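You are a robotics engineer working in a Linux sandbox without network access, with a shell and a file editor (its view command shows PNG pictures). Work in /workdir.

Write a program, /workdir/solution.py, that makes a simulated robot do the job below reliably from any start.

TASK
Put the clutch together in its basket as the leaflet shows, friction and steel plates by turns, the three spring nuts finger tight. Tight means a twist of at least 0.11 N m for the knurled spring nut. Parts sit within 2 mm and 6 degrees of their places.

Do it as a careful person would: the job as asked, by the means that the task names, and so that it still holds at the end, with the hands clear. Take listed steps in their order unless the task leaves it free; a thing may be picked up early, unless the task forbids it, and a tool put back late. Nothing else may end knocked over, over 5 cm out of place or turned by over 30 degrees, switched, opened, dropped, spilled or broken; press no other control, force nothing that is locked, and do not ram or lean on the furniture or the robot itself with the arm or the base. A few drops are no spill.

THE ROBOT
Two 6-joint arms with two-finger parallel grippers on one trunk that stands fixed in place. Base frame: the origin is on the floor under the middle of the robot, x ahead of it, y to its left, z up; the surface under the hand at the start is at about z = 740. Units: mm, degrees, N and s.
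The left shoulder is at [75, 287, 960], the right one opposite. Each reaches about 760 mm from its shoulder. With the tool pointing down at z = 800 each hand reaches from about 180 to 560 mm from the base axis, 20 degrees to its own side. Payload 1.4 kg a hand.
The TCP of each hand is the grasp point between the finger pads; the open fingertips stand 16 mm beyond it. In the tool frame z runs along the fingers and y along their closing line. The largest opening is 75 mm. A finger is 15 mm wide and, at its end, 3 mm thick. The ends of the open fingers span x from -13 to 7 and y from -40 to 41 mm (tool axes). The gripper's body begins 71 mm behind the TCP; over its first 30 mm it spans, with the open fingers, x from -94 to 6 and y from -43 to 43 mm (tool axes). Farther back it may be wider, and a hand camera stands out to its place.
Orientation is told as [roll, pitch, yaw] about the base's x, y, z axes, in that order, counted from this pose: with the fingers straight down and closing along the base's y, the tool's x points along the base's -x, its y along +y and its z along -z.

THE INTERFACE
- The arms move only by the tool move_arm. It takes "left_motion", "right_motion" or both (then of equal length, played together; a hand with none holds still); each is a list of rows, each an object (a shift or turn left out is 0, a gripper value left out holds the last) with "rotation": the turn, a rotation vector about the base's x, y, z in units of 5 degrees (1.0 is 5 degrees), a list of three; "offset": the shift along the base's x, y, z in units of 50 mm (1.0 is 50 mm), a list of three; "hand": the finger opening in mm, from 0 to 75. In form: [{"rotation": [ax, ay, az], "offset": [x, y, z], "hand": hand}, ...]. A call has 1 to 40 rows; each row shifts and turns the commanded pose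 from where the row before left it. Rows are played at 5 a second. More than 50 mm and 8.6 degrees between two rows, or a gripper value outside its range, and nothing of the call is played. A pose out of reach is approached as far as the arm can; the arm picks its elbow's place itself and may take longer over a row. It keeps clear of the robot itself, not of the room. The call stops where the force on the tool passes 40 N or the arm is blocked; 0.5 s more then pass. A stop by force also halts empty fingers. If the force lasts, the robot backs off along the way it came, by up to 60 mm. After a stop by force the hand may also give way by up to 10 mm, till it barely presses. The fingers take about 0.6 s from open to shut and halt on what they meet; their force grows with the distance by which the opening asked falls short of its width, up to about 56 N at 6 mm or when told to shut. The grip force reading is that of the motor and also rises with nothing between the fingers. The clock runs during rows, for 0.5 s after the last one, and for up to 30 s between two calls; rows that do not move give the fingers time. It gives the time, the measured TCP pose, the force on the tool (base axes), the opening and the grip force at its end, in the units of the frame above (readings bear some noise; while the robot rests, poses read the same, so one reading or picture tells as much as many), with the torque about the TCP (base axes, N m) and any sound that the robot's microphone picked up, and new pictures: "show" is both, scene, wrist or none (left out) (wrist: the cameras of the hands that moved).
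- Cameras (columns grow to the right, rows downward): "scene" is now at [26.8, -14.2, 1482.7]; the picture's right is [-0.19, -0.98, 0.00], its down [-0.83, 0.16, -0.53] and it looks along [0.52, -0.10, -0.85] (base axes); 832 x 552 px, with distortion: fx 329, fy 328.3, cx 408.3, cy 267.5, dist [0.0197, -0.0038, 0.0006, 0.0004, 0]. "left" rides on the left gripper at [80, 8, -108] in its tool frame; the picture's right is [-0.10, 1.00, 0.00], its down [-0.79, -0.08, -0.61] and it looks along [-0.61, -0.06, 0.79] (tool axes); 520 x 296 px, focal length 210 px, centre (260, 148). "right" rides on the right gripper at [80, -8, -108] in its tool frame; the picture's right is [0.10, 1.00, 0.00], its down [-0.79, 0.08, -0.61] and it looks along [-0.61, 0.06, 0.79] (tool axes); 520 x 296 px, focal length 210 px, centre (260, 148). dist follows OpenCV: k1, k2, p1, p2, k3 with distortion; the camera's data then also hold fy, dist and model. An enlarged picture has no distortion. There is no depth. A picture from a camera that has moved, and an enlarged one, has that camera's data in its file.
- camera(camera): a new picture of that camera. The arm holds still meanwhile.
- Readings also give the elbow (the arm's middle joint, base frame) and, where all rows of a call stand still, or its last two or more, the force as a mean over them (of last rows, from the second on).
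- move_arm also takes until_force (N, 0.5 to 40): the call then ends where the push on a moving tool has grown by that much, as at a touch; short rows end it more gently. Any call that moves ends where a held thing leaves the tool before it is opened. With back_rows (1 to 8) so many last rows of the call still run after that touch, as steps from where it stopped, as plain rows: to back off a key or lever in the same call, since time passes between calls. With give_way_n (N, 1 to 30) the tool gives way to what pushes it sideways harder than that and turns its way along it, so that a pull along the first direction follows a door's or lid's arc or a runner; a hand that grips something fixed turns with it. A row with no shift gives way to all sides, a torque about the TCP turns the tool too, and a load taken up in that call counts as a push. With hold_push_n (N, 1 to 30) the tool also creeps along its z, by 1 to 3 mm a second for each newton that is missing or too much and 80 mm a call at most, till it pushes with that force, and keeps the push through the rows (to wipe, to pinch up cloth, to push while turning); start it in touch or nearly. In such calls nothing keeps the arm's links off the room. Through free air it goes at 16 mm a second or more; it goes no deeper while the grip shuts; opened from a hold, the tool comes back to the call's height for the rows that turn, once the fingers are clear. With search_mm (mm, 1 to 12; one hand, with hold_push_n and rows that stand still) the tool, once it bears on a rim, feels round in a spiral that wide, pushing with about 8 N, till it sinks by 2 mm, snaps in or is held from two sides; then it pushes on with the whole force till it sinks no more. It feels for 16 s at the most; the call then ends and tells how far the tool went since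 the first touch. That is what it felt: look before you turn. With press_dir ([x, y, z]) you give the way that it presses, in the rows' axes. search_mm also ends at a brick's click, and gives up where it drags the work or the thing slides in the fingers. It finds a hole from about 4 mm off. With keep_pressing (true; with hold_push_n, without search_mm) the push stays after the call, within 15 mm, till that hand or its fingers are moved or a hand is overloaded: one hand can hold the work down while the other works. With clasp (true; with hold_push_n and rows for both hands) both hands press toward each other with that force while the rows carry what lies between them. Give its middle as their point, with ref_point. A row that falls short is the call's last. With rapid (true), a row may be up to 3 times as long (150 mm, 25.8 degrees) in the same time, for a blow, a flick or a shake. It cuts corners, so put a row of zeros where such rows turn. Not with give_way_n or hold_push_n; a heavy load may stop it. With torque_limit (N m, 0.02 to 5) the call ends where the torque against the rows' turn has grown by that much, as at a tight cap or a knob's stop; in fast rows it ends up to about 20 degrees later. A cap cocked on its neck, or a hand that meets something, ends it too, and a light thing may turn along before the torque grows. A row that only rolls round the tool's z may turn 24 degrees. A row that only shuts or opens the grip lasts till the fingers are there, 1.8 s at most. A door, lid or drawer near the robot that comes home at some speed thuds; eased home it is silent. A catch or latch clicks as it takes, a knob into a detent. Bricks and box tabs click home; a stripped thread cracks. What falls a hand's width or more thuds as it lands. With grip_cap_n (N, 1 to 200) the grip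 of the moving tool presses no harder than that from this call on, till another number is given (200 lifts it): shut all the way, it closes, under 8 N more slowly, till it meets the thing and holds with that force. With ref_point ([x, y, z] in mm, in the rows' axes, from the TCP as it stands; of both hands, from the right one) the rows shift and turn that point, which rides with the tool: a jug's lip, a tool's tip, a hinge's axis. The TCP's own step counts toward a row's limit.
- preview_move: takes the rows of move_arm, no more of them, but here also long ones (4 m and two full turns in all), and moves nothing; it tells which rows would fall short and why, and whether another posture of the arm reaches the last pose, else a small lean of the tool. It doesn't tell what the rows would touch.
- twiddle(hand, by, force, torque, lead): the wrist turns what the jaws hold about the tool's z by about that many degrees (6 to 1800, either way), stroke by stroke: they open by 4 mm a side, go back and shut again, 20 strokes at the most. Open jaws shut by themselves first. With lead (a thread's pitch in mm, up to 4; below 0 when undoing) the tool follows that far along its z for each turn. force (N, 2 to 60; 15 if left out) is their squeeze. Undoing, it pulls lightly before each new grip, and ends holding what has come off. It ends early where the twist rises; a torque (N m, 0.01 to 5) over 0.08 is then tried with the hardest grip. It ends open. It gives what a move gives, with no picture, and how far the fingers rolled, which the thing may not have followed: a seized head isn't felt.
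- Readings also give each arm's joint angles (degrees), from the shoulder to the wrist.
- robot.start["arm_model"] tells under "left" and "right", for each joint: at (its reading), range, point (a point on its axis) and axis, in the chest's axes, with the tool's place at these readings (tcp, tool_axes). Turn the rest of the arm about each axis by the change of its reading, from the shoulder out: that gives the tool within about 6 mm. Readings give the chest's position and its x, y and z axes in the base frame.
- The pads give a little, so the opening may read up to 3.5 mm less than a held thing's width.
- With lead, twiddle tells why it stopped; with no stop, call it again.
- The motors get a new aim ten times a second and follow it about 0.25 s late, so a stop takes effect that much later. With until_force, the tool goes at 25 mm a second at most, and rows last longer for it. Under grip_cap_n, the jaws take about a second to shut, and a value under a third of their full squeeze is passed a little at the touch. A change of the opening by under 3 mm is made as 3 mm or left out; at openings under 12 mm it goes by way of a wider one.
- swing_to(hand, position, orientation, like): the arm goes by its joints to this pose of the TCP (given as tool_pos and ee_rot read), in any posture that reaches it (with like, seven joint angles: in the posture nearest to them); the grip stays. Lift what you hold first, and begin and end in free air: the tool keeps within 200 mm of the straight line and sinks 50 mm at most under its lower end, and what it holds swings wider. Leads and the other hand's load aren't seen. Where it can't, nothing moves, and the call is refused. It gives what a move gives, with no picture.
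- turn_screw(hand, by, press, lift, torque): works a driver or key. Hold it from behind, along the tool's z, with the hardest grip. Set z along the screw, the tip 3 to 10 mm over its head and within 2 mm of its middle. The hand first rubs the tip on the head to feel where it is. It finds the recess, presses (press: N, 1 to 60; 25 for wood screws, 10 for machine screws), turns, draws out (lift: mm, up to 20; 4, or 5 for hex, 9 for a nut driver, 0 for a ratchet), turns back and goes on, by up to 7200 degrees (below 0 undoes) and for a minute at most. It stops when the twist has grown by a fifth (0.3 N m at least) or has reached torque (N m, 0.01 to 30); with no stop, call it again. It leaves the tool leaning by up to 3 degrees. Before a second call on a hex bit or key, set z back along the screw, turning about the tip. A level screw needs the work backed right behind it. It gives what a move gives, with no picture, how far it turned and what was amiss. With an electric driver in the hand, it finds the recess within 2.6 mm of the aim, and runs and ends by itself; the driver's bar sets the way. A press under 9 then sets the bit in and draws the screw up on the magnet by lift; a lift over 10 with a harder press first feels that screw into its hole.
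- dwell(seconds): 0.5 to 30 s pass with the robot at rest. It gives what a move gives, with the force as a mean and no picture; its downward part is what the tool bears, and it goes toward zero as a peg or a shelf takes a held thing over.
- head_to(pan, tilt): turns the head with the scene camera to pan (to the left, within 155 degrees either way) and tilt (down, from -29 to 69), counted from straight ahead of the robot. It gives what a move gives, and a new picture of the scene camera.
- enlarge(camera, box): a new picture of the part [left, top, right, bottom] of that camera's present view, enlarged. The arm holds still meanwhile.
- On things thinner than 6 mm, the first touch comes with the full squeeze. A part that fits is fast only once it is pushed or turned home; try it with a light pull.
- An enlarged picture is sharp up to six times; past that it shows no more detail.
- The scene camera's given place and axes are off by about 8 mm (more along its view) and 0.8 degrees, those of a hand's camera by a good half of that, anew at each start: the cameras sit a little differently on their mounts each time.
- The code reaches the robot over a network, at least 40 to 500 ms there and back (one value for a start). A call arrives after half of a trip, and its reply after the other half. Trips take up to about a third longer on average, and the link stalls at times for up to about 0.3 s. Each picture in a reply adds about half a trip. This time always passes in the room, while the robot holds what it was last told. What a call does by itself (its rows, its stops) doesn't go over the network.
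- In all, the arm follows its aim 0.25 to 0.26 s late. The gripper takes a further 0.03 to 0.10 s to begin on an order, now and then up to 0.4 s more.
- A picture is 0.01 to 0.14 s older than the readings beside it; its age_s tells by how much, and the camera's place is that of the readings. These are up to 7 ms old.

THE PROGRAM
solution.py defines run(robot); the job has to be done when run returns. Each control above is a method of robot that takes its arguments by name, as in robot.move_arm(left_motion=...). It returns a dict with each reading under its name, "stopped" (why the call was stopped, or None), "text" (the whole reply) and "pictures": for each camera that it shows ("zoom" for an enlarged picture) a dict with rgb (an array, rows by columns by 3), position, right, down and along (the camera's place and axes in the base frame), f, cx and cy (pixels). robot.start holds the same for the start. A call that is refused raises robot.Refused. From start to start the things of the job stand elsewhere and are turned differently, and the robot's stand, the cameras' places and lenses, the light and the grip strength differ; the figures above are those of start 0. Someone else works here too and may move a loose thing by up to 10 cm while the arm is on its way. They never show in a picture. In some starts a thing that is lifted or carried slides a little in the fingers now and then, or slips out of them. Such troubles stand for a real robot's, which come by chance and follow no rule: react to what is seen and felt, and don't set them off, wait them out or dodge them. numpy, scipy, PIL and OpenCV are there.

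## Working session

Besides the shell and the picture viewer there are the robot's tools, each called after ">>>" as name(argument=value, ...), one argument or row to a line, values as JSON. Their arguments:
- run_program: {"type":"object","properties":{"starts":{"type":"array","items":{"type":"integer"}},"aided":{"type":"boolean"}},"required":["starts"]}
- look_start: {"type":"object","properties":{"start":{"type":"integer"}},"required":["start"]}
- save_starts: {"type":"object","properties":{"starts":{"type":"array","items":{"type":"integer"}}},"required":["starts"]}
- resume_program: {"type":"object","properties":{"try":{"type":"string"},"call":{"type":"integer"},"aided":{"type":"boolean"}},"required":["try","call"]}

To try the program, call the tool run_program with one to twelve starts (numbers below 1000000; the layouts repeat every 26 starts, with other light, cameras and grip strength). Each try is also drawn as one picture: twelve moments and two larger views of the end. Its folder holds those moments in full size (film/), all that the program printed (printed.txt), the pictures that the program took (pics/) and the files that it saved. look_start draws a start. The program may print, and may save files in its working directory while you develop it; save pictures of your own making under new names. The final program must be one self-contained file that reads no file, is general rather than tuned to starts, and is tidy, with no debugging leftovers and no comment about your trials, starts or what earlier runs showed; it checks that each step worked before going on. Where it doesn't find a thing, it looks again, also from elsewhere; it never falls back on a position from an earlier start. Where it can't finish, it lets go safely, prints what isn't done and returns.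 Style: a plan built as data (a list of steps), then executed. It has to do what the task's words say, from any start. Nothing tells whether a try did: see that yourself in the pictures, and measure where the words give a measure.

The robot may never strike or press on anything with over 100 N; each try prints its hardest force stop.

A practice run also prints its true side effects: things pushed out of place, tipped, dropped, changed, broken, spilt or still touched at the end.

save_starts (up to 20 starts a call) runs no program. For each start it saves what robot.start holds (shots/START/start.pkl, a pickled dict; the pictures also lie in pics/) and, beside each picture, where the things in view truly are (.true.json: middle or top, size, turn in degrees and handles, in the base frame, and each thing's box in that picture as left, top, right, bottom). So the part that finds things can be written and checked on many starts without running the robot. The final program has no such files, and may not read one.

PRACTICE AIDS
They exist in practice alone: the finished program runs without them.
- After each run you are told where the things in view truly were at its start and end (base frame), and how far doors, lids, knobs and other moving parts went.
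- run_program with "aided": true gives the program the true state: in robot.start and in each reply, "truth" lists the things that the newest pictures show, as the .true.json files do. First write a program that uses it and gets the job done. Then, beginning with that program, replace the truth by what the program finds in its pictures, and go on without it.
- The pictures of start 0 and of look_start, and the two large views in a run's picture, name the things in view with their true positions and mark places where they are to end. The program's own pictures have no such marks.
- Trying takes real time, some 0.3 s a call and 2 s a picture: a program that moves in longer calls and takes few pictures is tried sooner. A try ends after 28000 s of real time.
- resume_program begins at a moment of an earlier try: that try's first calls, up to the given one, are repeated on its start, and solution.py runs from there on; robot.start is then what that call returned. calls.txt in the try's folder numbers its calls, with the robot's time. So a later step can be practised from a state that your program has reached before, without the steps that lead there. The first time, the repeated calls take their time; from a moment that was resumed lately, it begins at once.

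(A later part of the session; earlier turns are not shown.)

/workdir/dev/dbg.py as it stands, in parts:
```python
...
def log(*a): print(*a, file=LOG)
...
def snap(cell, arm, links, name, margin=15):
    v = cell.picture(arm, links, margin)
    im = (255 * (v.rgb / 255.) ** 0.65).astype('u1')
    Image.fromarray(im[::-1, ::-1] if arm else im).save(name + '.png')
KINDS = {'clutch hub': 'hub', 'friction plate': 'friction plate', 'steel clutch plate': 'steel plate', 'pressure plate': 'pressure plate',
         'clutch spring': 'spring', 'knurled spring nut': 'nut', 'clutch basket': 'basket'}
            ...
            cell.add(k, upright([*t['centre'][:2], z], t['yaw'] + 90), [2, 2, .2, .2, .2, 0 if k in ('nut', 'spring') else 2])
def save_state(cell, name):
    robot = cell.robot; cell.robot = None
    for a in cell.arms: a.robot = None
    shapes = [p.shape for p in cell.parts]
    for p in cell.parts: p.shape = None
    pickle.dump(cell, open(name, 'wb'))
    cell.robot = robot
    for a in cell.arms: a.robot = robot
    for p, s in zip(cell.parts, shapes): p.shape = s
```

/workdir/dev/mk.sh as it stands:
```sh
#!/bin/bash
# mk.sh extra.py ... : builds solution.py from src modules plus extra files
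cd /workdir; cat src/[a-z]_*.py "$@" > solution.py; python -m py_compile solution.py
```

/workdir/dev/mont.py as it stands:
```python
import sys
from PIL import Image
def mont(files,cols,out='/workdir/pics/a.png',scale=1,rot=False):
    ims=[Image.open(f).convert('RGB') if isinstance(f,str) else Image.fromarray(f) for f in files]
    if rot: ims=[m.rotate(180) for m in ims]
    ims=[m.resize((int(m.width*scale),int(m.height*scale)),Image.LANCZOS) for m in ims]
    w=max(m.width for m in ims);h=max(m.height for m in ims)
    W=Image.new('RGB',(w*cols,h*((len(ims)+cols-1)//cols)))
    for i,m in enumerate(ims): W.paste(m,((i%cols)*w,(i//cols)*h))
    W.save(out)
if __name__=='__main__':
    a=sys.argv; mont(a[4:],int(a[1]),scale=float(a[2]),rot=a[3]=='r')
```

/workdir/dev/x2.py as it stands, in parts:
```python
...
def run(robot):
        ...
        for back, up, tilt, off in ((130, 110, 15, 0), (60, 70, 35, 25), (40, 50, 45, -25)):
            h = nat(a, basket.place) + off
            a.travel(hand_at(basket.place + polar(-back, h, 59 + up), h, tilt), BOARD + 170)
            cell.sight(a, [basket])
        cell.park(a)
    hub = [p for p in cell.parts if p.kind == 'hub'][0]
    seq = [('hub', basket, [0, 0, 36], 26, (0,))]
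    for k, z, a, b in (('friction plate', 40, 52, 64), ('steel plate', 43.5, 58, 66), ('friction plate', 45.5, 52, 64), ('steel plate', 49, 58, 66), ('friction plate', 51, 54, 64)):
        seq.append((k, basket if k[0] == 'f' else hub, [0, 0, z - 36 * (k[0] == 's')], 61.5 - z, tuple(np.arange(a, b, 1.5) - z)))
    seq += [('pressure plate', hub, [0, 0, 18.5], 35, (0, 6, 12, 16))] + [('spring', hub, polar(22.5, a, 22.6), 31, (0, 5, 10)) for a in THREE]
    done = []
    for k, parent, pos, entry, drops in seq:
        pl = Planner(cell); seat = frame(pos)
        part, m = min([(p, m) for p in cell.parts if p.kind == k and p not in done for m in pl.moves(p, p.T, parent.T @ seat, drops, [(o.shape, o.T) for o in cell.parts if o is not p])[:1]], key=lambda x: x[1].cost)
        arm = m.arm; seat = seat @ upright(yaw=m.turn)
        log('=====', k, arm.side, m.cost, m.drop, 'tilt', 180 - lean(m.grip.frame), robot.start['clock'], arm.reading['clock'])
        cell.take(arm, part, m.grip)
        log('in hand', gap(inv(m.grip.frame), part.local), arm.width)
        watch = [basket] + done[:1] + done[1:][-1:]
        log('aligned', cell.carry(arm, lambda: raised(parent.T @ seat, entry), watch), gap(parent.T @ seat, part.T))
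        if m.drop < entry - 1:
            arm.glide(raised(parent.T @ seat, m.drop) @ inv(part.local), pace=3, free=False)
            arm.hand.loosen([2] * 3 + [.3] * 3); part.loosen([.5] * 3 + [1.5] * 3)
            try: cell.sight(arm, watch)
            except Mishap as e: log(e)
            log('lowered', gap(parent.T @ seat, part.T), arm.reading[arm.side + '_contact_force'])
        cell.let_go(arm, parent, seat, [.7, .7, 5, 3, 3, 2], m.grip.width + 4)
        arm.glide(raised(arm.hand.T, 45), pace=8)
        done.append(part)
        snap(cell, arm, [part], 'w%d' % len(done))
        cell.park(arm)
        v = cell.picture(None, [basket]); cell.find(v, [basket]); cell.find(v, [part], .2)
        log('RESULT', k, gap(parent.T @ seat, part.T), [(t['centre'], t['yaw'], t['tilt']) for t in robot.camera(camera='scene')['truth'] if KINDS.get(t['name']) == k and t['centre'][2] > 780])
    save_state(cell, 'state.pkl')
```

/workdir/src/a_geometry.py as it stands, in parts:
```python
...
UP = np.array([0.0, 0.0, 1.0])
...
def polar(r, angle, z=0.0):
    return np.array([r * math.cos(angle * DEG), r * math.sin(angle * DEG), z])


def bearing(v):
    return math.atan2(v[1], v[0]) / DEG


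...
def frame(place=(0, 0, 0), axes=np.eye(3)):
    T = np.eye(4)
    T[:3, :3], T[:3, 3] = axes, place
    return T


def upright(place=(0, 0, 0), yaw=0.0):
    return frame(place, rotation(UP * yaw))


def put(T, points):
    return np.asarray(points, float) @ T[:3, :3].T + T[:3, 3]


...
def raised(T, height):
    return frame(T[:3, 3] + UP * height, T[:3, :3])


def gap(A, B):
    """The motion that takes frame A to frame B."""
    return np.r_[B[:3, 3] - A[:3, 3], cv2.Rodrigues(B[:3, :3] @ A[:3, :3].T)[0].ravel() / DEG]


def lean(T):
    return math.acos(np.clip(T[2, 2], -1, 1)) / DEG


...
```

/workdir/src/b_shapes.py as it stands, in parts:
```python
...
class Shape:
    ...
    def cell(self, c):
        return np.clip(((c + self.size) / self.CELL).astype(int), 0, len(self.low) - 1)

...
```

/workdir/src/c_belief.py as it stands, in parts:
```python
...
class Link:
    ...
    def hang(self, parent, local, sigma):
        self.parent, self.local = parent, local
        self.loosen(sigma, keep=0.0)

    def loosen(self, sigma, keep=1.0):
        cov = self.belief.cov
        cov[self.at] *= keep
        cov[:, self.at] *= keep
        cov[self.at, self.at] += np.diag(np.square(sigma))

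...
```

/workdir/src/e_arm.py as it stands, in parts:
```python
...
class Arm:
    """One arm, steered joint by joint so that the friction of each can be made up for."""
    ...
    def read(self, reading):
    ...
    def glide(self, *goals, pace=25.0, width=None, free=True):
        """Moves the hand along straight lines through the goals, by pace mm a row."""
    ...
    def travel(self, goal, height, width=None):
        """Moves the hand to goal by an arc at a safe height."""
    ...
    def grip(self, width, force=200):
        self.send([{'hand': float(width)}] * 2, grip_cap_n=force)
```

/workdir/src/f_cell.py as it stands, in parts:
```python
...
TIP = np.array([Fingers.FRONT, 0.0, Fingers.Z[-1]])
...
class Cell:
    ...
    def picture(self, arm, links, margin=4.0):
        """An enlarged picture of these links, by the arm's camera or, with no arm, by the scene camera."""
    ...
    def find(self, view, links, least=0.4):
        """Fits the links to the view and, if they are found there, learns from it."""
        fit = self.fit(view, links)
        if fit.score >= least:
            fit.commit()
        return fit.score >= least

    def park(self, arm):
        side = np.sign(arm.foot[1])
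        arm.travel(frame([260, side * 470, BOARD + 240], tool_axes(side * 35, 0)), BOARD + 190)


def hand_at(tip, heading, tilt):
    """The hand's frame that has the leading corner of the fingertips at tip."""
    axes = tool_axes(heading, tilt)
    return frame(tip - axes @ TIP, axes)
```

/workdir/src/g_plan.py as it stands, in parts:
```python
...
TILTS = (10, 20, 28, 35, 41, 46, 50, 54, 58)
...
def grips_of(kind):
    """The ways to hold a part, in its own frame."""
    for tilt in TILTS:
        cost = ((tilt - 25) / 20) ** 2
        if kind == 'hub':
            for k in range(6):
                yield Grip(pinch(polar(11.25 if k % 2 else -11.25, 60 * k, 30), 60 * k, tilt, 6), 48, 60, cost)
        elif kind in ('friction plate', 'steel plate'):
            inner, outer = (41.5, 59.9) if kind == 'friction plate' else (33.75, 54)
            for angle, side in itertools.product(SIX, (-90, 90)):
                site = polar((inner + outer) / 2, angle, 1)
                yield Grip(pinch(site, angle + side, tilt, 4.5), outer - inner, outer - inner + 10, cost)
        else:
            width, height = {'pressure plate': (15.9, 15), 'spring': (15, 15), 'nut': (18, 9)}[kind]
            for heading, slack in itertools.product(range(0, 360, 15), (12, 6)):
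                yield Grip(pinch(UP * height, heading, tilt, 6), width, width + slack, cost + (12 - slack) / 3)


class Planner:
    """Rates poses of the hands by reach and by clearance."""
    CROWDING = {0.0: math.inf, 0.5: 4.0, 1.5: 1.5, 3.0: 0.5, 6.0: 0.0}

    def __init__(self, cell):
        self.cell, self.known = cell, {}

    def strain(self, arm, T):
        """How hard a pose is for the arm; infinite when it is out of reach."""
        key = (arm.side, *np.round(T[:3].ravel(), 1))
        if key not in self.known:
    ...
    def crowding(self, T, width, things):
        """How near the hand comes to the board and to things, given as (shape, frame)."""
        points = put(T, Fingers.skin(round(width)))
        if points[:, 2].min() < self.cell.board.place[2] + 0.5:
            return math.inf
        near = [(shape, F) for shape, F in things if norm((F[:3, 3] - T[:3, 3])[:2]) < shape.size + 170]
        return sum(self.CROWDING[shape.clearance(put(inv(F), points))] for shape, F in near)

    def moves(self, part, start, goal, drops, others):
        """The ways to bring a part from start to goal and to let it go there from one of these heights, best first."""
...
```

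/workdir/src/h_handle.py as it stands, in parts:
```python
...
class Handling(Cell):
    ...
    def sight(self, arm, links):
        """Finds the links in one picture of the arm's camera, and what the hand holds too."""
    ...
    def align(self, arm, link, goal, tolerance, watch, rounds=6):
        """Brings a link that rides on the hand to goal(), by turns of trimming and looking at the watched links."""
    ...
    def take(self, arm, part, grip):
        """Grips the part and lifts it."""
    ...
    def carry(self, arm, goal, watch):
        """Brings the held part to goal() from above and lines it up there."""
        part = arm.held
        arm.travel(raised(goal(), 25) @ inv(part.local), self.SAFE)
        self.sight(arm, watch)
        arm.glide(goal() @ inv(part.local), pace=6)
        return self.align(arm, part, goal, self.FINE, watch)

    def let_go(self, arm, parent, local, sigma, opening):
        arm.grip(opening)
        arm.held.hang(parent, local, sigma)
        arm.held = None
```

```bash
cd /workdir; grep -v trim runs/011_start4/log.txt | cut -c1-170 | head -120
```

```text
fit 1 0.63 z 1.8 0.3s basket 0.63 n358 [18.14 -9.72 -1.42  0.24  0.29  0.55]
fit 2 0.58 z 1.2 0.2s hub 0.58 n323 [ 0.37 -0.02 -0.98  0.15 -0.34 -0.09]
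fit 3 0.60 z 1.4 0.1s friction plate 0.60 n357 [-0.56  0.44  1.12 -0.1   0.11 -0.18]
fit 4 0.61 z 0.7 0.1s steel plate 0.61 n301 [ 1.03 -0.51  0.54 -0.08 -0.1  -0.05]
fit 5 0.60 z 1.3 0.1s friction plate 0.60 n363 [-0.38  0.73  0.4  -0.12 -0.01 -0.09]
fit 6 0.59 z 0.9 0.1s steel plate 0.59 n304 [ 1.33 -0.46  0.66 -0.08 -0.14 -0.04]
fit 7 0.58 z 1.6 0.1s friction plate 0.58 n363 [ 0.11  0.35  0.18 -0.26  0.02 -0.05]
fit 8 0.58 z 1.1 0.1s pressure plate 0.58 n411 [ 1.59  0.11  0.15 -0.15 -0.1  -0.01]
fit 9 0.55 z 0.6 0.1s spring 0.55 n139 [ 0.61  0.86 -0.43  0.03 -0.    0.01]
fit 10 0.56 z 0.5 0.1s spring 0.56 n139 [ 0.48  0.65 -0.31 -0.   -0.02  0.02]
fit 11 0.58 z 0.6 0.1s spring 0.58 n139 [ 0.56  0.56 -0.31  0.07  0.03 -0.01]
fit 12 0.59 z 0.3 0.1s nut 0.59 n127 [ 0.49  0.06 -0.1  -0.    0.01 -0.01]
fit 13 0.58 z 0.4 0.1s nut 0.58 n128 [ 0.73 -0.   -0.07  0.    0.01 -0.  ]
fit 14 0.61 z 0.5 0.1s nut 0.61 n128 [ 0.91 -0.05 -0.04  0.   -0.01 -0.  ]
fit 15 0.77 z 1.6 0.1s fingers 0.77 n154 [-1.11  3.66  5.01 -0.22  0.26  0.18]
fit 16 0.49 z 0.5 0.2s basket 0.49 n343 [-1.48  3.03  4.01 -1.13  0.03 -0.02]
fit 17 0.59 z 2.0 0.1s basket 0.59 n318 [-1.48  4.08 -2.16  0.28  0.02 -0.33]
fit 18 0.57 z 1.4 0.1s basket 0.57 n298 [-3.34 -0.67  1.37  0.15 -0.27 -0.07]
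fit 19 0.78 z 2.0 0.1s fingers 0.78 n154 [ 3.54  3.59  7.8  -0.03  0.1   0.01]
fit 20 0.56 z 2.0 0.2s basket 0.56 n353 [-5.34 20.13  5.82 -4.36 -3.54  1.63]
fit 21 0.57 z 1.2 0.1s basket 0.57 n320 [ 1.8   1.13 -1.09  0.03 -0.35  0.02]
fit 22 0.58 z 1.3 0.1s basket 0.58 n280 [ 0.5   2.23 -1.46  0.01 -0.42  0.38]
===== hub right 1.9908523482262033 0 tilt 41.0 0.0 42.7
fit 23 0.49 z 0.9 0.1s hub 0.49 n283 [ 1.08 -0.48 -1.07  0.22 -0.24  0.48]
fit 24 0.48 z 0.8 0.1s hub 0.48 n271 [ 0.17 -0.77 -0.55 -0.03 -0.09  0.09]
fit 25 0.47 z 1.0 0.1s hub 0.47 n271 [ 0.09  0.91 -0.14 -0.13  0.    0.05]
fit 26 0.47 z 1.0 0.1s hub 0.47 n252 [ 0.07 -1.17 -0.27  0.11  0.01  0.05]
fit 27 0.47 z 0.9 0.1s hub 0.47 n251 [ 0.15 -0.23 -0.84  0.08  0.   -0.1 ]
fit 28 0.45 z 0.8 0.1s hub 0.45 n249 [ 0.13  0.59  0.28 -0.03 -0.01  0.08]
fit 29 0.50 z 0.4 0.1s hub 0.50 n242 [-0.3  -0.05  0.01 -0.17 -0.09 -0.13]
in hand [-0.46 -0.27  0.6   0.4  -0.22 -0.1 ] 47.1
fit 30 0.47 z 2.6 0.0s hub 0.47 n242 [ 0.09  0.06 -0.01 -0.91 -0.04  0.11]
fit 31 0.64 z 0.5 0.1s basket 0.64 n195 [-0.6   0.15 -0.34  0.1  -0.2  -0.11]
fit 32 0.51 z 0.7 0.0s hub 0.51 n243 [ 0.09  0.02  0.04 -0.16  0.04  0.09]
fit 33 0.64 z 0.9 0.0s basket 0.64 n115 [ 0.17  0.86  0.32 -0.13  0.04  0.09]
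fit 34 0.52 z 0.3 0.0s hub 0.52 n243 [ 0.04  0.01 -0.02 -0.03  0.01  0.04]
fit 35 0.68 z 1.6 0.1s basket 0.68 n120 [-0.35  0.97 -0.2   0.07  0.07 -0.13]
fit 36 0.52 z 0.1 0.0s hub 0.52 n243 [ 0.01  0.02  0.   -0.04  0.01 -0.  ]
fit 37 0.68 z 1.0 0.0s basket 0.68 n120 [-0.77  0.12  0.09  0.02 -0.01 -0.07]
fit 38 0.53 z 0.1 0.0s hub 0.53 n243 [-0.   -0.01  0.   -0.03  0.01 -0.01]
fit 39 0.67 z 0.3 0.1s basket 0.67 n118 [ 0.04 -0.03 -0.05 -0.01 -0.04  0.06]
aligned True [-0.94  0.04 24.63  0.06  0.25  0.09]
fit 40 0.52 z 0.3 0.1s hub 0.52 n180 [-0.01  0.12  0.   -0.21  0.08  0.01]
fit 41 0.55 z 0.3 0.1s basket 0.55 n195 [-0.21 -0.01  0.07 -0.15 -0.    0.01]
lowered [ 0.08 -0.14  0.33  0.04 -0.01  0.06] [0.1, 0.8, 1.9]
fit 42 0.62 z 1.3 0.0s basket 0.62 n321 [ 0.06 -0.05 -0.05 -0.06 -0.07  0.01]
fit 43 0.61 z 0.5 0.2s hub 0.61 n280 [-0.02 -0.34 -1.19  0.18 -0.09  0.18]
RESULT hub [-0.25  0.09  1.15  0.11 -0.22 -0.11] [([565.0, -100.0, 811.0], -90.0, 0)]
===== friction plate left 6.161514487271602 19.5 tilt 41.0 0.0 28.1
fit 44 0.62 z 1.6 0.1s friction plate 0.62 n342 [ 3.68  2.03 -0.01  0.    0.31  0.28]
fit 45 0.54 z 0.8 0.1s friction plate 0.54 n315 [ 0.31  0.94 -0.11  0.1   0.06  0.1 ]
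fit 46 0.56 z 0.8 0.1s friction plate 0.56 n314 [-0.07  0.64 -0.24  0.05 -0.02  0.02]
fit 47 0.55 z 2.0 0.1s friction plate 0.55 n309 [-1.29 -1.14 -0.33  0.15 -0.11  0.06]
fit 48 0.55 z 1.5 0.1s friction plate 0.55 n303 [ 0.7   1.   -0.08 -0.01 -0.05  0.04]
fit 49 0.58 z 0.6 0.1s friction plate 0.58 n297 [-0.38  0.18 -0.06 -0.04  0.14  0.06]
in hand [-2.11 -0.36 -0.1  -0.73 -0.48  0.98] 18.0
fit 50 0.58 z 0.5 0.0s friction plate 0.58 n297 [-0.04 -0.07  0.02 -0.04 -0.04  0.03]
fit 51 0.50 z 3.2 0.2s basket 0.52 n253 [ 2.37  4.04  1.33 -0.4  -0.05  0.07] hub 0.47 n175 [ 2.92  3.15  1.68 -0.6  -0.06  0.  ]
fit 52 0.56 z 1.7 0.0s friction plate 0.56 n230 [-0.07 -0.14  0.04 -0.45  0.05 -0.04]
fit 53 0.50 z 1.5 0.1s basket 0.49 n140 [ 0.17 -1.28  0.06  0.2  -0.11 -0.16] hub 0.50 n110 [ 0.29 -1.23  0.16  0.16 -0.14 -0.21]
fit 54 0.55 z 0.4 0.0s friction plate 0.55 n262 [-0.03 -0.05  0.01 -0.08  0.01  0.01]
fit 55 0.52 z 1.1 0.1s basket 0.54 n151 [ 0.08  0.59 -0.24  0.09  0.02  0.03] hub 0.51 n102 [ 0.11  0.56 -0.16  0.03  0.03  0.03]
aligned True [-0.27 -0.58 20.81 -0.29 -0.42 -0.03]
fit 56 0.56 z 0.1 0.1s friction plate 0.56 n262 [-0.02 -0.01  0.05 -0.06 -0.04  0.01]
fit 57 0.52 z 0.8 0.1s basket 0.52 n152 [-0.6  -1.04 -0.72  0.18  0.02 -0.15] hub 0.51 n99 [-0.5  -1.04 -0.61  0.15  0.02 -0.15]
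lowered [-0.29  0.13 20.81 -0.11  0.06 -0.12] [-3.1, 2.0, 0.4]
fit 58 0.58 z 0.9 0.0s basket 0.58 n294 [ 0.02 -0.02 -0.07 -0.05 -0.   -0.01]
fit 59 0.58 z 3.5 0.1s friction plate 0.58 n352 [ -0.44  -8.52 -14.41  -1.66  -0.25   0.24]
RESULT friction plate [ 0.31  0.36 16.68  0.75  1.5  -0.12] [([564.0, -100.0, 808.0], -150.0, 2)]
===== steel plate right 6.148138802359866 19.0 tilt 28.0 0.0 95.3
fit 60 0.71 z 1.1 0.1s steel plate 0.71 n292 [-2.47  0.87 -0.53 -0.24 -0.16 -0.21]
fit 61 0.72 z 0.8 0.1s steel plate 0.72 n263 [ 0.27 -0.03 -0.76  0.02  0.23  0.07]
fit 62 0.72 z 1.0 0.1s steel plate 0.72 n259 [-0.26  0.63 -0.16 -0.02 -0.03  0.01]
fit 63 0.74 z 0.9 0.1s steel plate 0.74 n249 [ 0.31  0.32  0.27 -0.17  0.   -0.01]
fit 64 0.73 z 0.4 0.1s steel plate 0.73 n251 [-0.2  -0.13 -0.13  0.07  0.01 -0.02]
fit 65 0.63 z 0.2 0.1s steel plate 0.63 n243 [ 0.11  0.03 -0.07  0.   -0.05  0.03]
in hand [ 0.73  0.1   0.36  0.01 -0.66 -0.05] 19.2
fit 66 0.74 z 0.3 0.0s steel plate 0.74 n245 [-0.06  0.01 -0.02 -0.01  0.01  0.02]
fit 67 0.60 z 6.0 0.2s basket 0.65 n127 [-7.49  3.44  3.21 -0.25 -0.27 -0.45] hub 0.58 n103 [-7.21  3.34  3.08 -0.28 -0.24 -0.39] friction plate 0.58 n226 [-6.15  4.36  2
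fit 68 0.68 z 0.3 0.0s steel plate 0.68 n231 [-0.04 -0.01  0.06 -0.04  0.01  0.01]
fit 69 0.55 z 4.0 0.1s basket 0.63 n135 [-3.08 -0.69  1.7  -0.09 -0.08 -0.33] hub 0.62 n99 [-2.86 -0.71  1.64 -0.08 -0.06 -0.33] friction plate 0.42 n145 [-2.75 -0.74  1.
fit 70 0.66 z 0.2 0.0s steel plate 0.66 n229 [-0.01 -0.01  0.01  0.02  0.09 -0.01]
fit 71 0.56 z 1.6 0.1s basket 0.61 n137 [ 0.95 -0.35 -0.47  0.13  0.09  0.2 ] hub 0.60 n105 [ 0.82 -0.32 -0.41  0.13  0.1   0.21] friction plate 0.48 n143 [ 0.75 -0.31 -0
aligned True [ 0.42 -0.08 19.49 -0.31 -0.08  0.21]
fit 72 0.58 z 0.5 0.0s basket 0.58 n259 [ 0.01 -0.   -0.06 -0.01 -0.01 -0.  ]
fit 73 0.61 z 0.5 0.1s steel plate 0.61 n33 [ 0.14 -0.28 -0.61  0.49 -0.4  -0.55]
RESULT steel plate [-0.1  -0.12  0.69 -0.01 -0.65  0.73] [([565.0, -100.0, 793.0], -31.0, 0)]
===== friction plate left 9.005349756560108 15.5 tilt 46.0 0.0 130.7
fit 74 0.63 z 1.3 0.1s friction plate 0.63 n338 [-2.32 -1.98  0.16  0.05 -0.02 -0.05]
fit 75 0.60 z 0.7 0.1s friction plate 0.60 n315 [ 0.78  0.43 -0.31  0.02  0.03  0.04]
fit 76 0.59 z 1.2 0.1s friction plate 0.59 n312 [-0.8   0.31 -0.16 -0.05 -0.   -0.07]
fit 77 0.61 z 0.4 0.1s friction plate 0.61 n302 [ 0.23  0.13  0.15  0.05 -0.    0.02]
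fit 78 0.59 z 0.5 0.1s friction plate 0.59 n302 [ 0.27  0.13 -0.18  0.07  0.06  0.02]
fit 79 0.61 z 2.0 0.1s friction plate 0.61 n301 [-0.15  0.34  1.98 -0.14 -1.92  0.18]
in hand [ 0.27 -0.31  0.8   1.06 -0.04  0.56] 17.7
fit 80 0.03 z 0.3 0.0s friction plate 0.03 n316 [ 0.02  0.02  0.02  0.08  0.   -0.02]
fit 81 0.04 z 0.5 0.1s friction plate 0.04 n313 [ 0.22 -0.66  0.13  1.7   0.21  1.1 ]
```

```bash
cd /workdir/runs/011_start4 && python ../../dev/mont.py 3 0.62 n f048.jpg f049.jpg f057.jpg w2.png f064.jpg f071.jpg f073.jpg f078.jpg f079.jpg f080.jpg; tail -22 calls.txt
```

```text
148 162.9 s move_arm
149 162.9 s enlarge
150 163.2 s camera
151 168.6 s move_arm
152 168.7 s enlarge
153 170.2 s move_arm
154 170.4 s enlarge
155 171.3 s move_arm
156 172.1 s move_arm
157 172.2 s enlarge
158 173.2 s move_arm
159 173.3 s enlarge
160 174.2 s move_arm
161 175.0 s move_arm
162 175.8 s move_arm
163 176.5 s move_arm
164 176.6 s enlarge
165 177.9 s move_arm
166 179.4 s move_arm
167 179.5 s enlarge
168 181.6 s move_arm
169 181.8 s enlarge
```

View /workdir/pics/a.png

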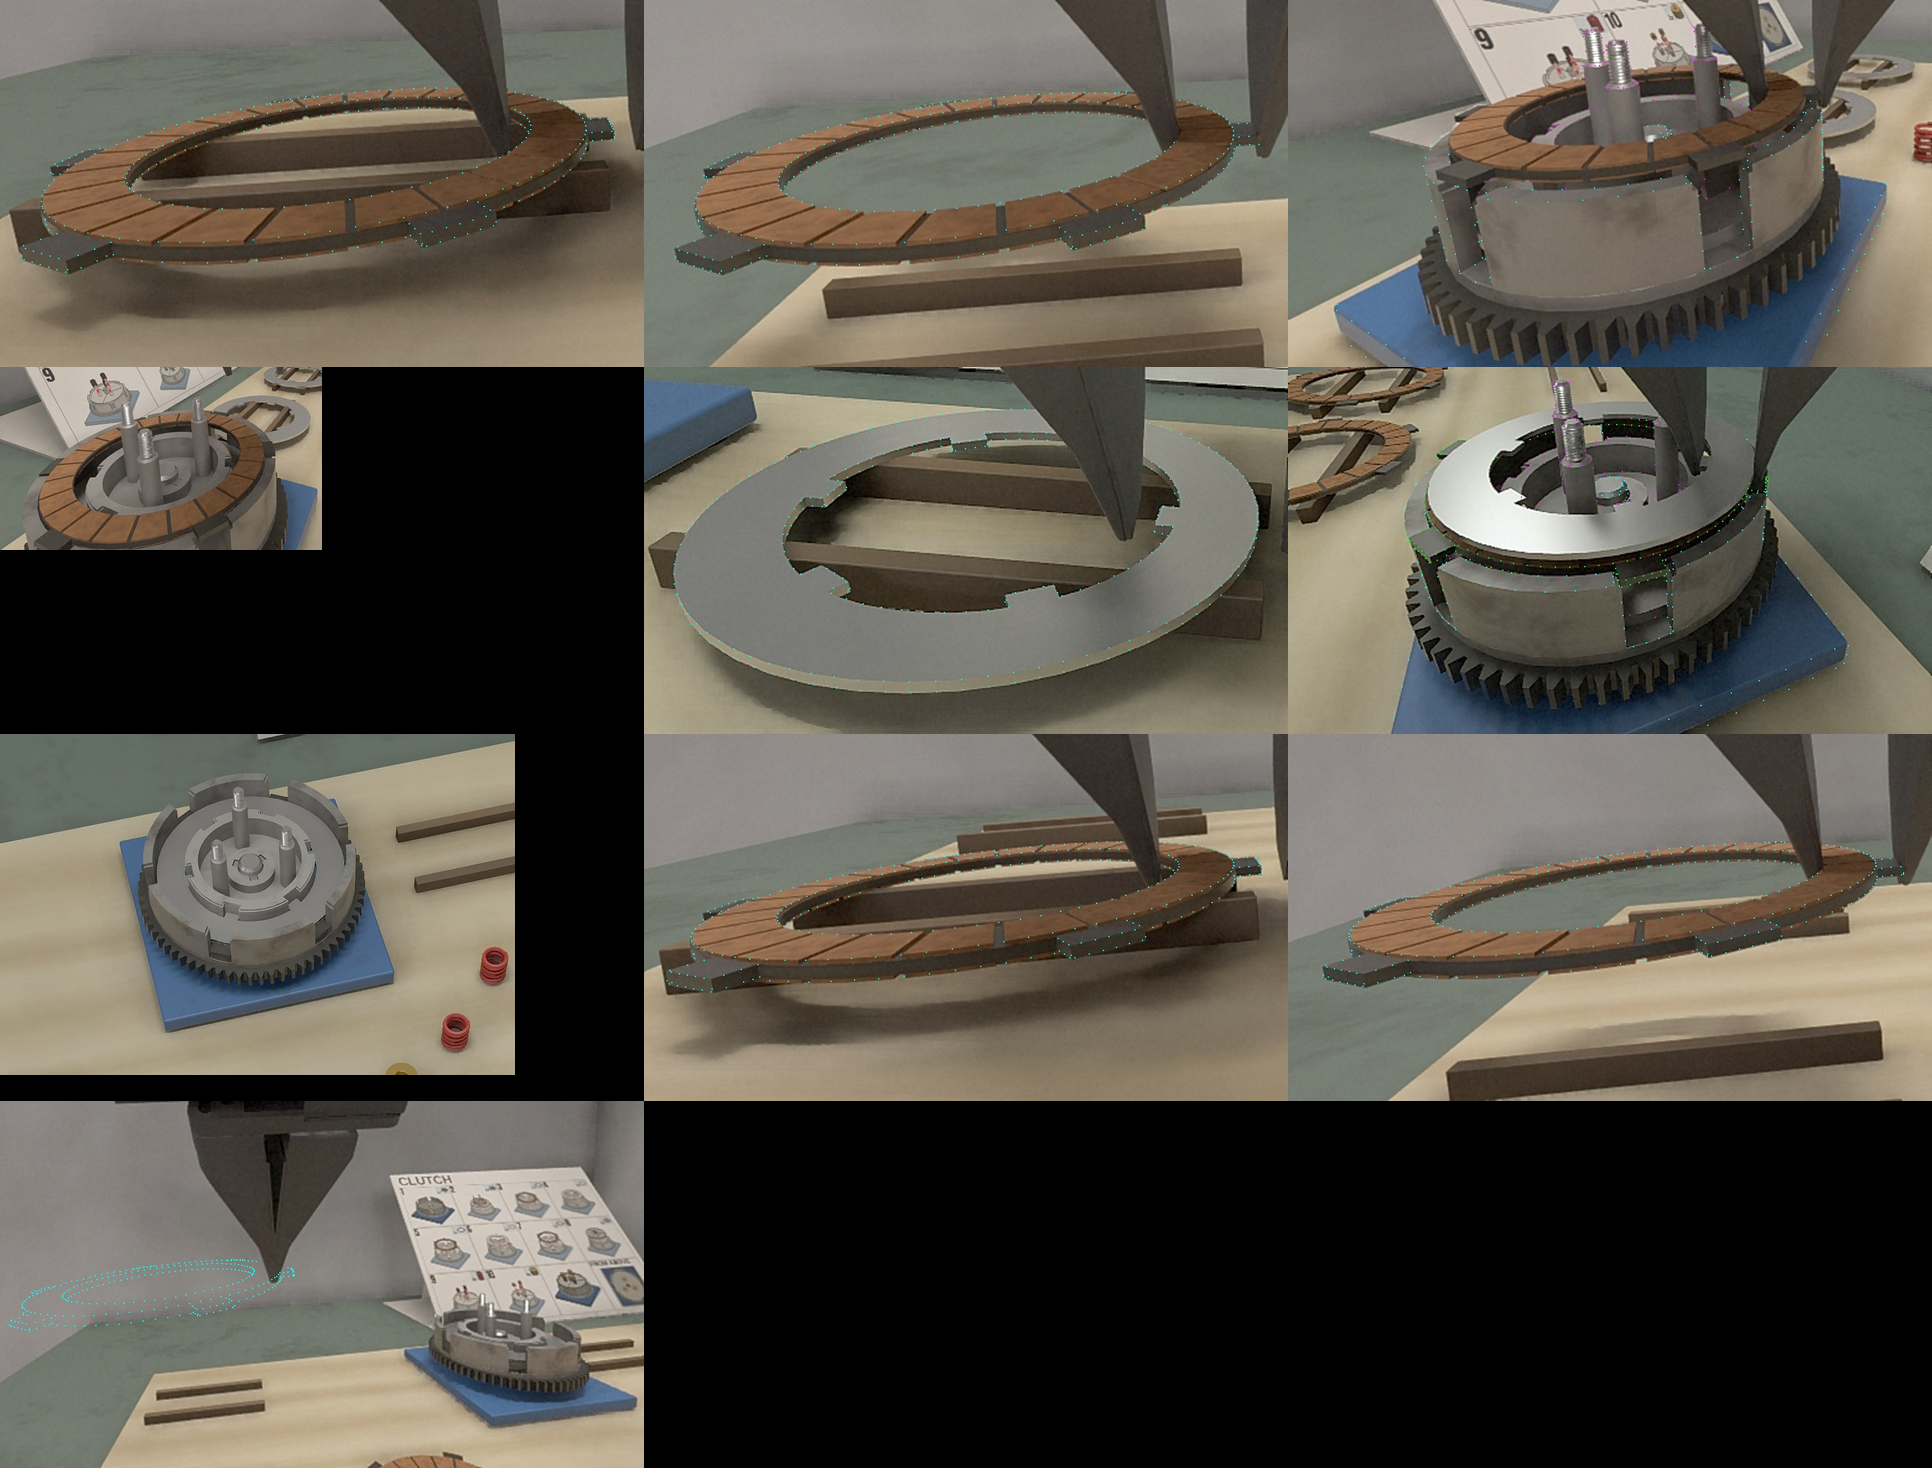

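```bash
cd /workdir && sed -i 's/pinch(site, angle + side, tilt, 4.5)/pinch(site, angle + side, tilt, 6)/' src/g_plan.py && cat >> src/h_handle.py <<'E'
    def rub(self, part, seat, watch, radius):
        """Works a part that hangs over its seat to and fro under a fingertip, where it stands highest."""
        planner, others = Planner(self), [(p.shape, p.T) for p in self.parts if p is not part]
        options = []
        for angle, arm, tilt, swing in itertools.product(range(0, 360, 30), self.arms, TILTS[1::2], (-35, 0, 35)):
            spot = polar(radius, angle, part.shape.height)
            heading = bearing(part.place - arm.foot) + swing
            T = hand_at(put(part.T, spot), heading, tilt)
            cost = planner.strain(arm, T) + ((tilt - 25) / 20) ** 2 - 2 * T[2, 3] + 2 * (T[:3, :3] @ -TIP)[2]
            if cost < math.inf:
                options.append((cost + planner.crowding(raised(T, -3), 2, others), arm, spot, heading, tilt))
        _, arm, spot, heading, tilt = min(options, key=lambda o: o[0])

        def touch(shift):
            return hand_at(put(part.T, spot) + shift, heading, tilt)
        arm.travel(touch(UP * 35), self.SAFE, 0)
        self.sight(arm, watch + [part])
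        arm.glide(touch(UP * 4), pace=8)
        self.align(arm, arm.hand, lambda: touch(UP * 4), self.COARSE, watch + [part], 2)
        home = (put(seat, spot) - put(part.T, spot)) * [1, 1, 0]
        loops = [home + polar(r, 45 * i, -3) for i, r in enumerate(np.linspace(0.5, 2.5, 20))]
        arm.glide(touch(UP * -3), *[touch(shift) for shift in loops], pace=2.5, free=False)
        arm.glide(raised(arm.hand.T, 45), pace=10)
        return arm

E
python - <<'E'
s=open('/workdir/dev/x2.py').read()
a=s.index("    done = []")
s=s[:a]+'''    done = []
    def tr(k): return [t for t in robot.camera(camera='scene')['truth'] if KINDS.get(t['name']) == k]
    def check(part, parent, seat):
        part.hang(parent, raised(seat, 5), [.7, .7, 7, 3, 3, 2])
        v = cell.picture(None, [basket]); cell.find(v, [basket]); cell.find(v, [part], .2)
        e = gap(parent.T @ seat, part.T)
        log('RESULT', part.kind, e, [(t['centre'], t['yaw'], t['tilt']) for t in tr(part.kind) if t['centre'][2] > 780])
        return e[2] < 2 and lean(part.T) < 2
    for k, parent, pos, entry, drops in seq:
      for attempt in range(3):
        pl = Planner(cell); seat = frame(pos)
        part, m = min([(p, m) for p in cell.parts if p.kind == k and p not in done for m in pl.moves(p, p.T, parent.T @ seat, drops, [(o.shape, o.T) for o in cell.parts if o is not p])[:1]], key=lambda x: x[1].cost)
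        arm = m.arm; seat = seat @ upright(yaw=m.turn)
        log('=====', k, arm.side, m.cost, m.drop, 'tilt', 180 - lean(m.grip.frame), arm.reading['clock'])
        watch = [basket] + done[:1] + done[1:][-1:]
        was = part.place
        try:
            cell.take(arm, part, m.grip)
            log('in hand', gap(inv(m.grip.frame), part.local), arm.width)
            log('aligned', cell.carry(arm, lambda: raised(parent.T @ seat, entry), watch), gap(parent.T @ seat, part.T))
        except Mishap as e:
            log('MISHAP', e, arm.reading['stopped']); arm.held = None; cell.park(arm)
            others = [p.place for p in cell.parts if p is not part and p.kind == k]
            t = max(tr(k), key=lambda t: min([norm(o[:2] - t['centre'][:2]) for o in others] + [999])); log(t)
            part.hang(cell.board, upright([*t['centre'][:2], t['foot_top_z'][0] - 749], t['yaw'] + 90), [2, 2, 1, 1, 1, 2])
            continue
        if m.drop < entry - 1:
            arm.glide(raised(parent.T @ seat, m.drop) @ inv(part.local), pace=3, free=False)
            arm.hand.loosen([2] * 3 + [.3] * 3); part.loosen([.5] * 3 + [1.5] * 3)
            try: cell.sight(arm, watch)
            except Mishap as e: log(e)
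            log('lowered', gap(parent.T @ seat, part.T), arm.reading[arm.side + '_contact_force'])
        cell.let_go(arm, parent, seat, [.7, .7, 5, 3, 3, 2], m.grip.width + 4)
        arm.glide(raised(arm.hand.T, 45), pace=8)
        done.append(part)
        snap(cell, arm, [part], 'w%d' % len(done))
        cell.park(arm)
        for i in range(3):
            if check(part, parent, seat) or k == 'spring': break
            cell.park(cell.rub(part, parent.T @ seat, watch, 47))
        break
    save_state(cell, 'state.pkl')
'''
s=s.replace("52, 64)","55, 57)").replace("54, 64)","57, 60)").replace("58, 66)","60, 63)").replace("61.5 - z","62 - z")
open('/workdir/dev/x2.py','w').write(s)
s=open('/workdir/src/g_plan.py').read()
s=s.replace("{0.0: math.inf, 0.5: 4.0","{0.0: 30.0, 0.5: 4.0")
open('/workdir/src/g_plan.py','w').write(s)
s=open('/workdir/dev/dbg.py').read()
s=s.replace("def save_state","""_send = Arm.send
def send(self, rows, **o):
    _send(self, rows, **o)
    if self.reading['stopped']: log('STOPPED', self.reading['stopped'])
    for line in self.reading['text'].split('\\n'):
        if 'sound' in line or 'hear' in line: log('SOUND', line)
Arm.send = send
def save_state""")
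open('/workdir/dev/dbg.py','w').write(s)
E
dev/mk.sh dev/dbg.py dev/x2.py
```

```text
(no output)
```

>>> run_program(
  starts=[4,0],
  aided=true,
)

```text
start 4: the program crashed; ended at 484 s after 399 calls; force stops 0; side effects: none; picture: runs/012_start4/film.png
truly, at the start (base frame, mm): clutch hub middle [580.0, 55.0, 775.0], turned -90.0 degrees; friction plate middle [580.0, 205.0, 760.0], turned -90.0 degrees; steel clutch plate middle [580.0, -255.0, 759.0], turned -90.0 degrees; friction plate middle [415.0, 205.0, 760.0], turned -90.0 degrees; steel clutch plate middle [580.0, -405.0, 759.0], turned -90.0 degrees; friction plate middle [415.0, 55.0, 760.0], turned -90.0 degrees; pressure plate middle [382.0, -440.0, 759.0], turned -172.0 degrees; clutch spring middle [450.0, -190.0, 759.0], turned -90.0 degrees; clutch spring middle [488.0, -225.0, 759.0], turned -79.0 degrees; clutch spring middle [453.0, -277.0, 759.0], turned 37.0 degrees; knurled spring nut middle [428.0, -152.0, 755.0], turned -176.0 degrees; knurled spring nut middle [411.0, -255.0, 755.0], turned 87.0 degrees; knurled spring nut middle [343.0, -313.0, 755.0], turned 14.0 degrees; clutch parts board middle [495.0, -100.0, 749.0], turned -90.0 degrees; clutch basket middle [565.0, -100.0, 778.0], turned -90.0 degrees
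truly, at the end (base frame, mm): clutch hub middle [565.0, -100.0, 811.0], turned -90.0 degrees; friction plate middle [565.0, -100.0, 796.0], turned -150.0 degrees; steel clutch plate middle [565.0, -100.0, 803.0], turned -88.0 degrees; friction plate middle [565.0, -100.0, 791.0], turned -150.0 degrees; steel clutch plate middle [565.0, -99.0, 793.0], turned -90.0 degrees; friction plate middle [425.0, 83.0, 758.0], turned -84.0 degrees; pressure plate middle [382.0, -440.0, 759.0], turned -172.0 degrees; clutch spring middle [450.0, -190.0, 759.0], turned -90.0 degrees; clutch spring middle [488.0, -225.0, 759.0], turned -79.0 degrees; clutch spring middle [453.0, -277.0, 759.0], turned 37.0 degrees; knurled spring nut middle [428.0, -152.0, 755.0], turned -176.0 degrees; knurled spring nut middle [411.0, -255.0, 755.0], turned 87.0 degrees; knurled spring nut middle [343.0, -313.0, 755.0], turned 14.0 degrees
Traceback (most recent call last):
  File "solution.py", line 1106, in run
    part, m = min([(p, m) for p in cell.parts if p.kind == k and p not in done for m in pl.moves(p, p.T, parent.T @ seat, drops, [(o.shape, o.T) for o in cell.parts if o is not p])[:1]], key=lambda x: x[1].cost)
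              ~~~^^^^^^^^^^^^^^^^^^^^^^^^^^^^^^^^^^^^^^^^^^^^^^^^^^^^^^^^^^^^^^^^^^^^^^^^^^^^^^^^^^^^^^^^^^^^^^^^^^^^^^^^^^^^^^^^^^^^^^^^^^^^^^^^^^^^^^^^^^^^^^^^^^^^^^^^^^^^^^^^^^^^^^^^^^^^^^^^^^^^^^^^^^^^^^^^^^
ValueError: min() iterable argument is empty

start 0: the program crashed; ended at 354 s after 210 calls; force stops 0; side effects: cl steel0 on the floor; cl steel1 is still touched; picture: runs/012_start0/film.png
truly, at the start (base frame, mm): clutch hub middle [619.0, 114.0, 775.0], turned 101.0 degrees; friction plate middle [580.0, 255.0, 760.0], turned -90.0 degrees; steel clutch plate middle [580.0, -205.0, 759.0], turned -90.0 degrees; friction plate middle [415.0, 255.0, 760.0], turned -90.0 degrees; steel clutch plate middle [580.0, -355.0, 759.0], turned -90.0 degrees; friction plate middle [415.0, 105.0, 760.0], turned -90.0 degrees; pressure plate middle [353.0, -403.0, 759.0], turned -170.0 degrees; clutch spring middle [420.0, -109.0, 759.0], turned 171.0 degrees; clutch spring middle [441.0, -174.0, 759.0], turned -63.0 degrees; clutch spring middle [489.0, -236.0, 759.0], turned -149.0 degrees; knurled spring nut middle [352.0, -96.0, 755.0], turned 162.0 degrees; knurled spring nut middle [360.0, -204.0, 755.0], turned -100.0 degrees; knurled spring nut middle [335.0, -296.0, 755.0], turned -109.0 degrees; clutch parts board middle [495.0, -50.0, 749.0], turned -90.0 degrees; clutch basket middle [565.0, -50.0, 778.0], turned -90.0 degrees
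truly, at the end (base frame, mm): clutch hub middle [618.0, 113.0, 775.0], turned 101.0 degrees; friction plate middle [565.0, -51.0, 787.0], turned -150.0 degrees; steel clutch plate middle [162.0, -372.0, 1.0], turned 12.0 degrees; friction plate middle [568.0, -54.0, 812.0], turned -153.0 degrees; steel clutch plate middle [505.0, -13.0, 827.0], turned -62.0 degrees; friction plate middle [415.0, 105.0, 760.0], turned -90.0 degrees; pressure plate middle [352.0, -403.0, 759.0], turned -169.0 degrees; clutch spring middle [420.0, -109.0, 759.0], turned 171.0 degrees; clutch spring middle [441.0, -174.0, 759.0], turned -63.0 degrees; clutch spring middle [489.0, -236.0, 759.0], turned -149.0 degrees; knurled spring nut middle [352.0, -96.0, 755.0], turned 162.0 degrees; knurled spring nut middle [360.0, -204.0, 755.0], turned -100.0 degrees; knurled spring nut middle [335.0, -296.0, 755.0], turned -109.0 degrees; clutch basket middle [565.0, -50.0, 778.0], turned -90.0 degrees; clutch parts board middle [495.0, -50.0, 749.0], turned -90.0 degrees; leaflet middle [787.0, -190.0, 873.0], turned -93.0 degrees
Traceback (most recent call last):
  File "solution.py", line 1134, in run
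    cell.park(cell.rub(part, parent.T @ seat, watch, 47))
              ~~~~~~~~^^^^^^^^^^^^^^^^^^^^^^^^^^^^^^^^^^
  File "solution.py", line 1005, in rub
    self.align(arm, arm.hand, lambda: touch(UP * 4), self.COARSE, watch + [part], 2)
    ~~~~~~~~~~^^^^^^^^^^^^^^^^^^^^^^^^^^^^^^^^^^^^^^^^^^^^^^^^^^^^^^^^^^^^^^^^^^^^^^
  File "solution.py", line 942, in align
    self.sight(arm, watch)
    ~~~~~~~~~~^^^^^^^^^^^^
  File "solution.py", line 937, in sight
    raise Mishap(f'the {links[0].kind} is not seen where it was')
<run_path>.Mishap: the basket is not seen where it was
```

```bash
cd /workdir; for r in runs/012_start4 runs/013_start0; do grep -v -e trim -e '^fit' $r/log.txt | cut -c1-220; echo; done
```

```text
===== hub right 1.9907547686253784 0 tilt 41.0 42.1
in hand [-0.01 -0.21 -0.67  0.45  0.09  0.18] 46.8
aligned True [-0.45  0.01 24.41  0.23  0.12 -0.23]
lowered [-0.21 -0.19  0.51  0.18  0.11 -0.29] [1.1, 1.7, -0.4]
RESULT hub [-0.36 -0.1   1.23  0.14 -0.22 -0.18] [([565.0, -100.0, 811.0], -90.0, 0)]
===== friction plate left 7.661709936951333 16.5 tilt 41.0 27.5
in hand [-0.65 -0.54 -0.61 -0.03  0.73  0.51] 18.0
STOPPED stopped in row 3 (left hand): the held thing left the tool; the commanded pose is now the measured one
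MISHAP the friction plate is not seen in the hand stopped in row 3 (left hand): the held thing left the tool; the commanded pose is now the measured one
{'name': 'friction plate', 'centre': [585.0, 200.0, 760.0], 'size': [119.0, 109.0, 4.0], 'yaw': -92.0, 'tilt': 0, 'foot_top_z': [758.0, 761.0]}
===== friction plate left 7.79225539343361 16.5 tilt 41.0 113.5
in hand [-0.89 -0.47 -0.36 -0.06 -0.36  0.  ] 18.0
aligned True [-0.23  0.42 19.98  0.21 -0.23  0.18]
lowered [ 0.72 -2.65 21.6  -0.5  -0.55 -0.2 ] [-4.4, 3.2, 1.4]
RESULT friction plate [ 0.25 -1.97 18.87 -1.71 -0.86 -0.21] [([565.0, -102.0, 809.0], -150.0, 2)]
RESULT friction plate [ 0.42 -1.39 18.54 -1.43 -0.41  0.19] [([566.0, -102.0, 809.0], -150.0, 2)]
RESULT friction plate [ 0.44 -1.14 18.74 -1.11 -0.5   0.42] [([566.0, -101.0, 809.0], -150.0, 1)]
===== steel plate right 34.65007045586021 18.0 tilt 35.0 213.2
STOPPED stopped in row 5 (right hand): the held thing left the tool; the commanded pose is now the measured one
in hand [ 6.73  0.05  9.39 -0.5  24.34 -0.44] 0.0
MISHAP the steel plate is not seen in the hand None
{'name': 'steel clutch plate', 'centre': [577.0, -257.0, 759.0], 'size': [108.0, 108.0, 2.0], 'yaw': -90.0, 'tilt': 0, 'foot_top_z': [758.0, 760.0]}
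===== steel plate right 34.781229968116435 18.0 tilt 35.0 235.1
in hand [-1.12  0.1  -0.85 -0.03  0.03  0.25] 19.2
aligned False [-0.62  0.85 17.46 -0.65  0.43 -0.58]
RESULT steel plate [-0.2  -0.34  1.16  1.07 -0.38 -1.4 ] [([565.0, -101.0, 793.0], -91.0, 0)]
===== friction plate right 12.57268878872235 9.5 tilt 46.0 288.8
MISHAP the friction plate is not seen where it was None
{'name': 'friction plate', 'centre': [425.0, 83.0, 758.0], 'size': [119.0, 109.0, 4.0], 'yaw': -84.0, 'tilt': 7, 'foot_top_z': [747.0, 770.0]}
===== friction plate left 12.639931064293293 11.0 tilt 41.0 148.4
in hand [-0.64 -0.44  0.02 -0.17  0.04  0.56] 18.0
aligned True [-0.38 -0.12 16.35  0.72  0.11 -0.63]
lowered [ 0.92  0.74 13.38  0.28 -0.44  0.  ] [12.5, -10.0, -0.3]
RESULT friction plate [ 0.39  0.96 12.87  0.91 -1.42 -0.14] [([566.0, -99.0, 809.0], -150.0, 2), ([566.0, -100.0, 791.0], -150.0, 0)]
RESULT friction plate [ 0.14 -0.06  0.66  0.12  0.44  0.01] [([566.0, -100.0, 796.0], -150.0, 0), ([566.0, -100.0, 791.0], -150.0, 0)]
===== steel plate right 35.1516619261735 12.5 tilt 35.0 375.7
in hand [-2.97  0.11  0.29 -0.03 -1.61  0.01] 19.2
aligned True [ 0.39 -0.14 12.5  -0.23 -0.44  0.95]
RESULT steel plate [ 0.05  0.51  3.21 -1.79  1.59  1.26] [([565.0, -100.0, 802.0], -89.0, 3), ([565.0, -99.0, 793.0], -90.0, 0)]
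RESULT steel plate [-0.1   0.78  3.36 -3.28 -0.38  1.6 ] [([565.0, -100.0, 802.0], -89.0, 3), ([565.0, -99.0, 793.0], -90.0, 0)]
RESULT steel plate [-0.01  0.61  3.85 -0.32  0.33  1.52] [([565.0, -100.0, 803.0], -89.0, 0), ([565.0, -99.0, 793.0], -90.0, 0)]

grep: runs/013_start0/log.txt: No such file or directory
```

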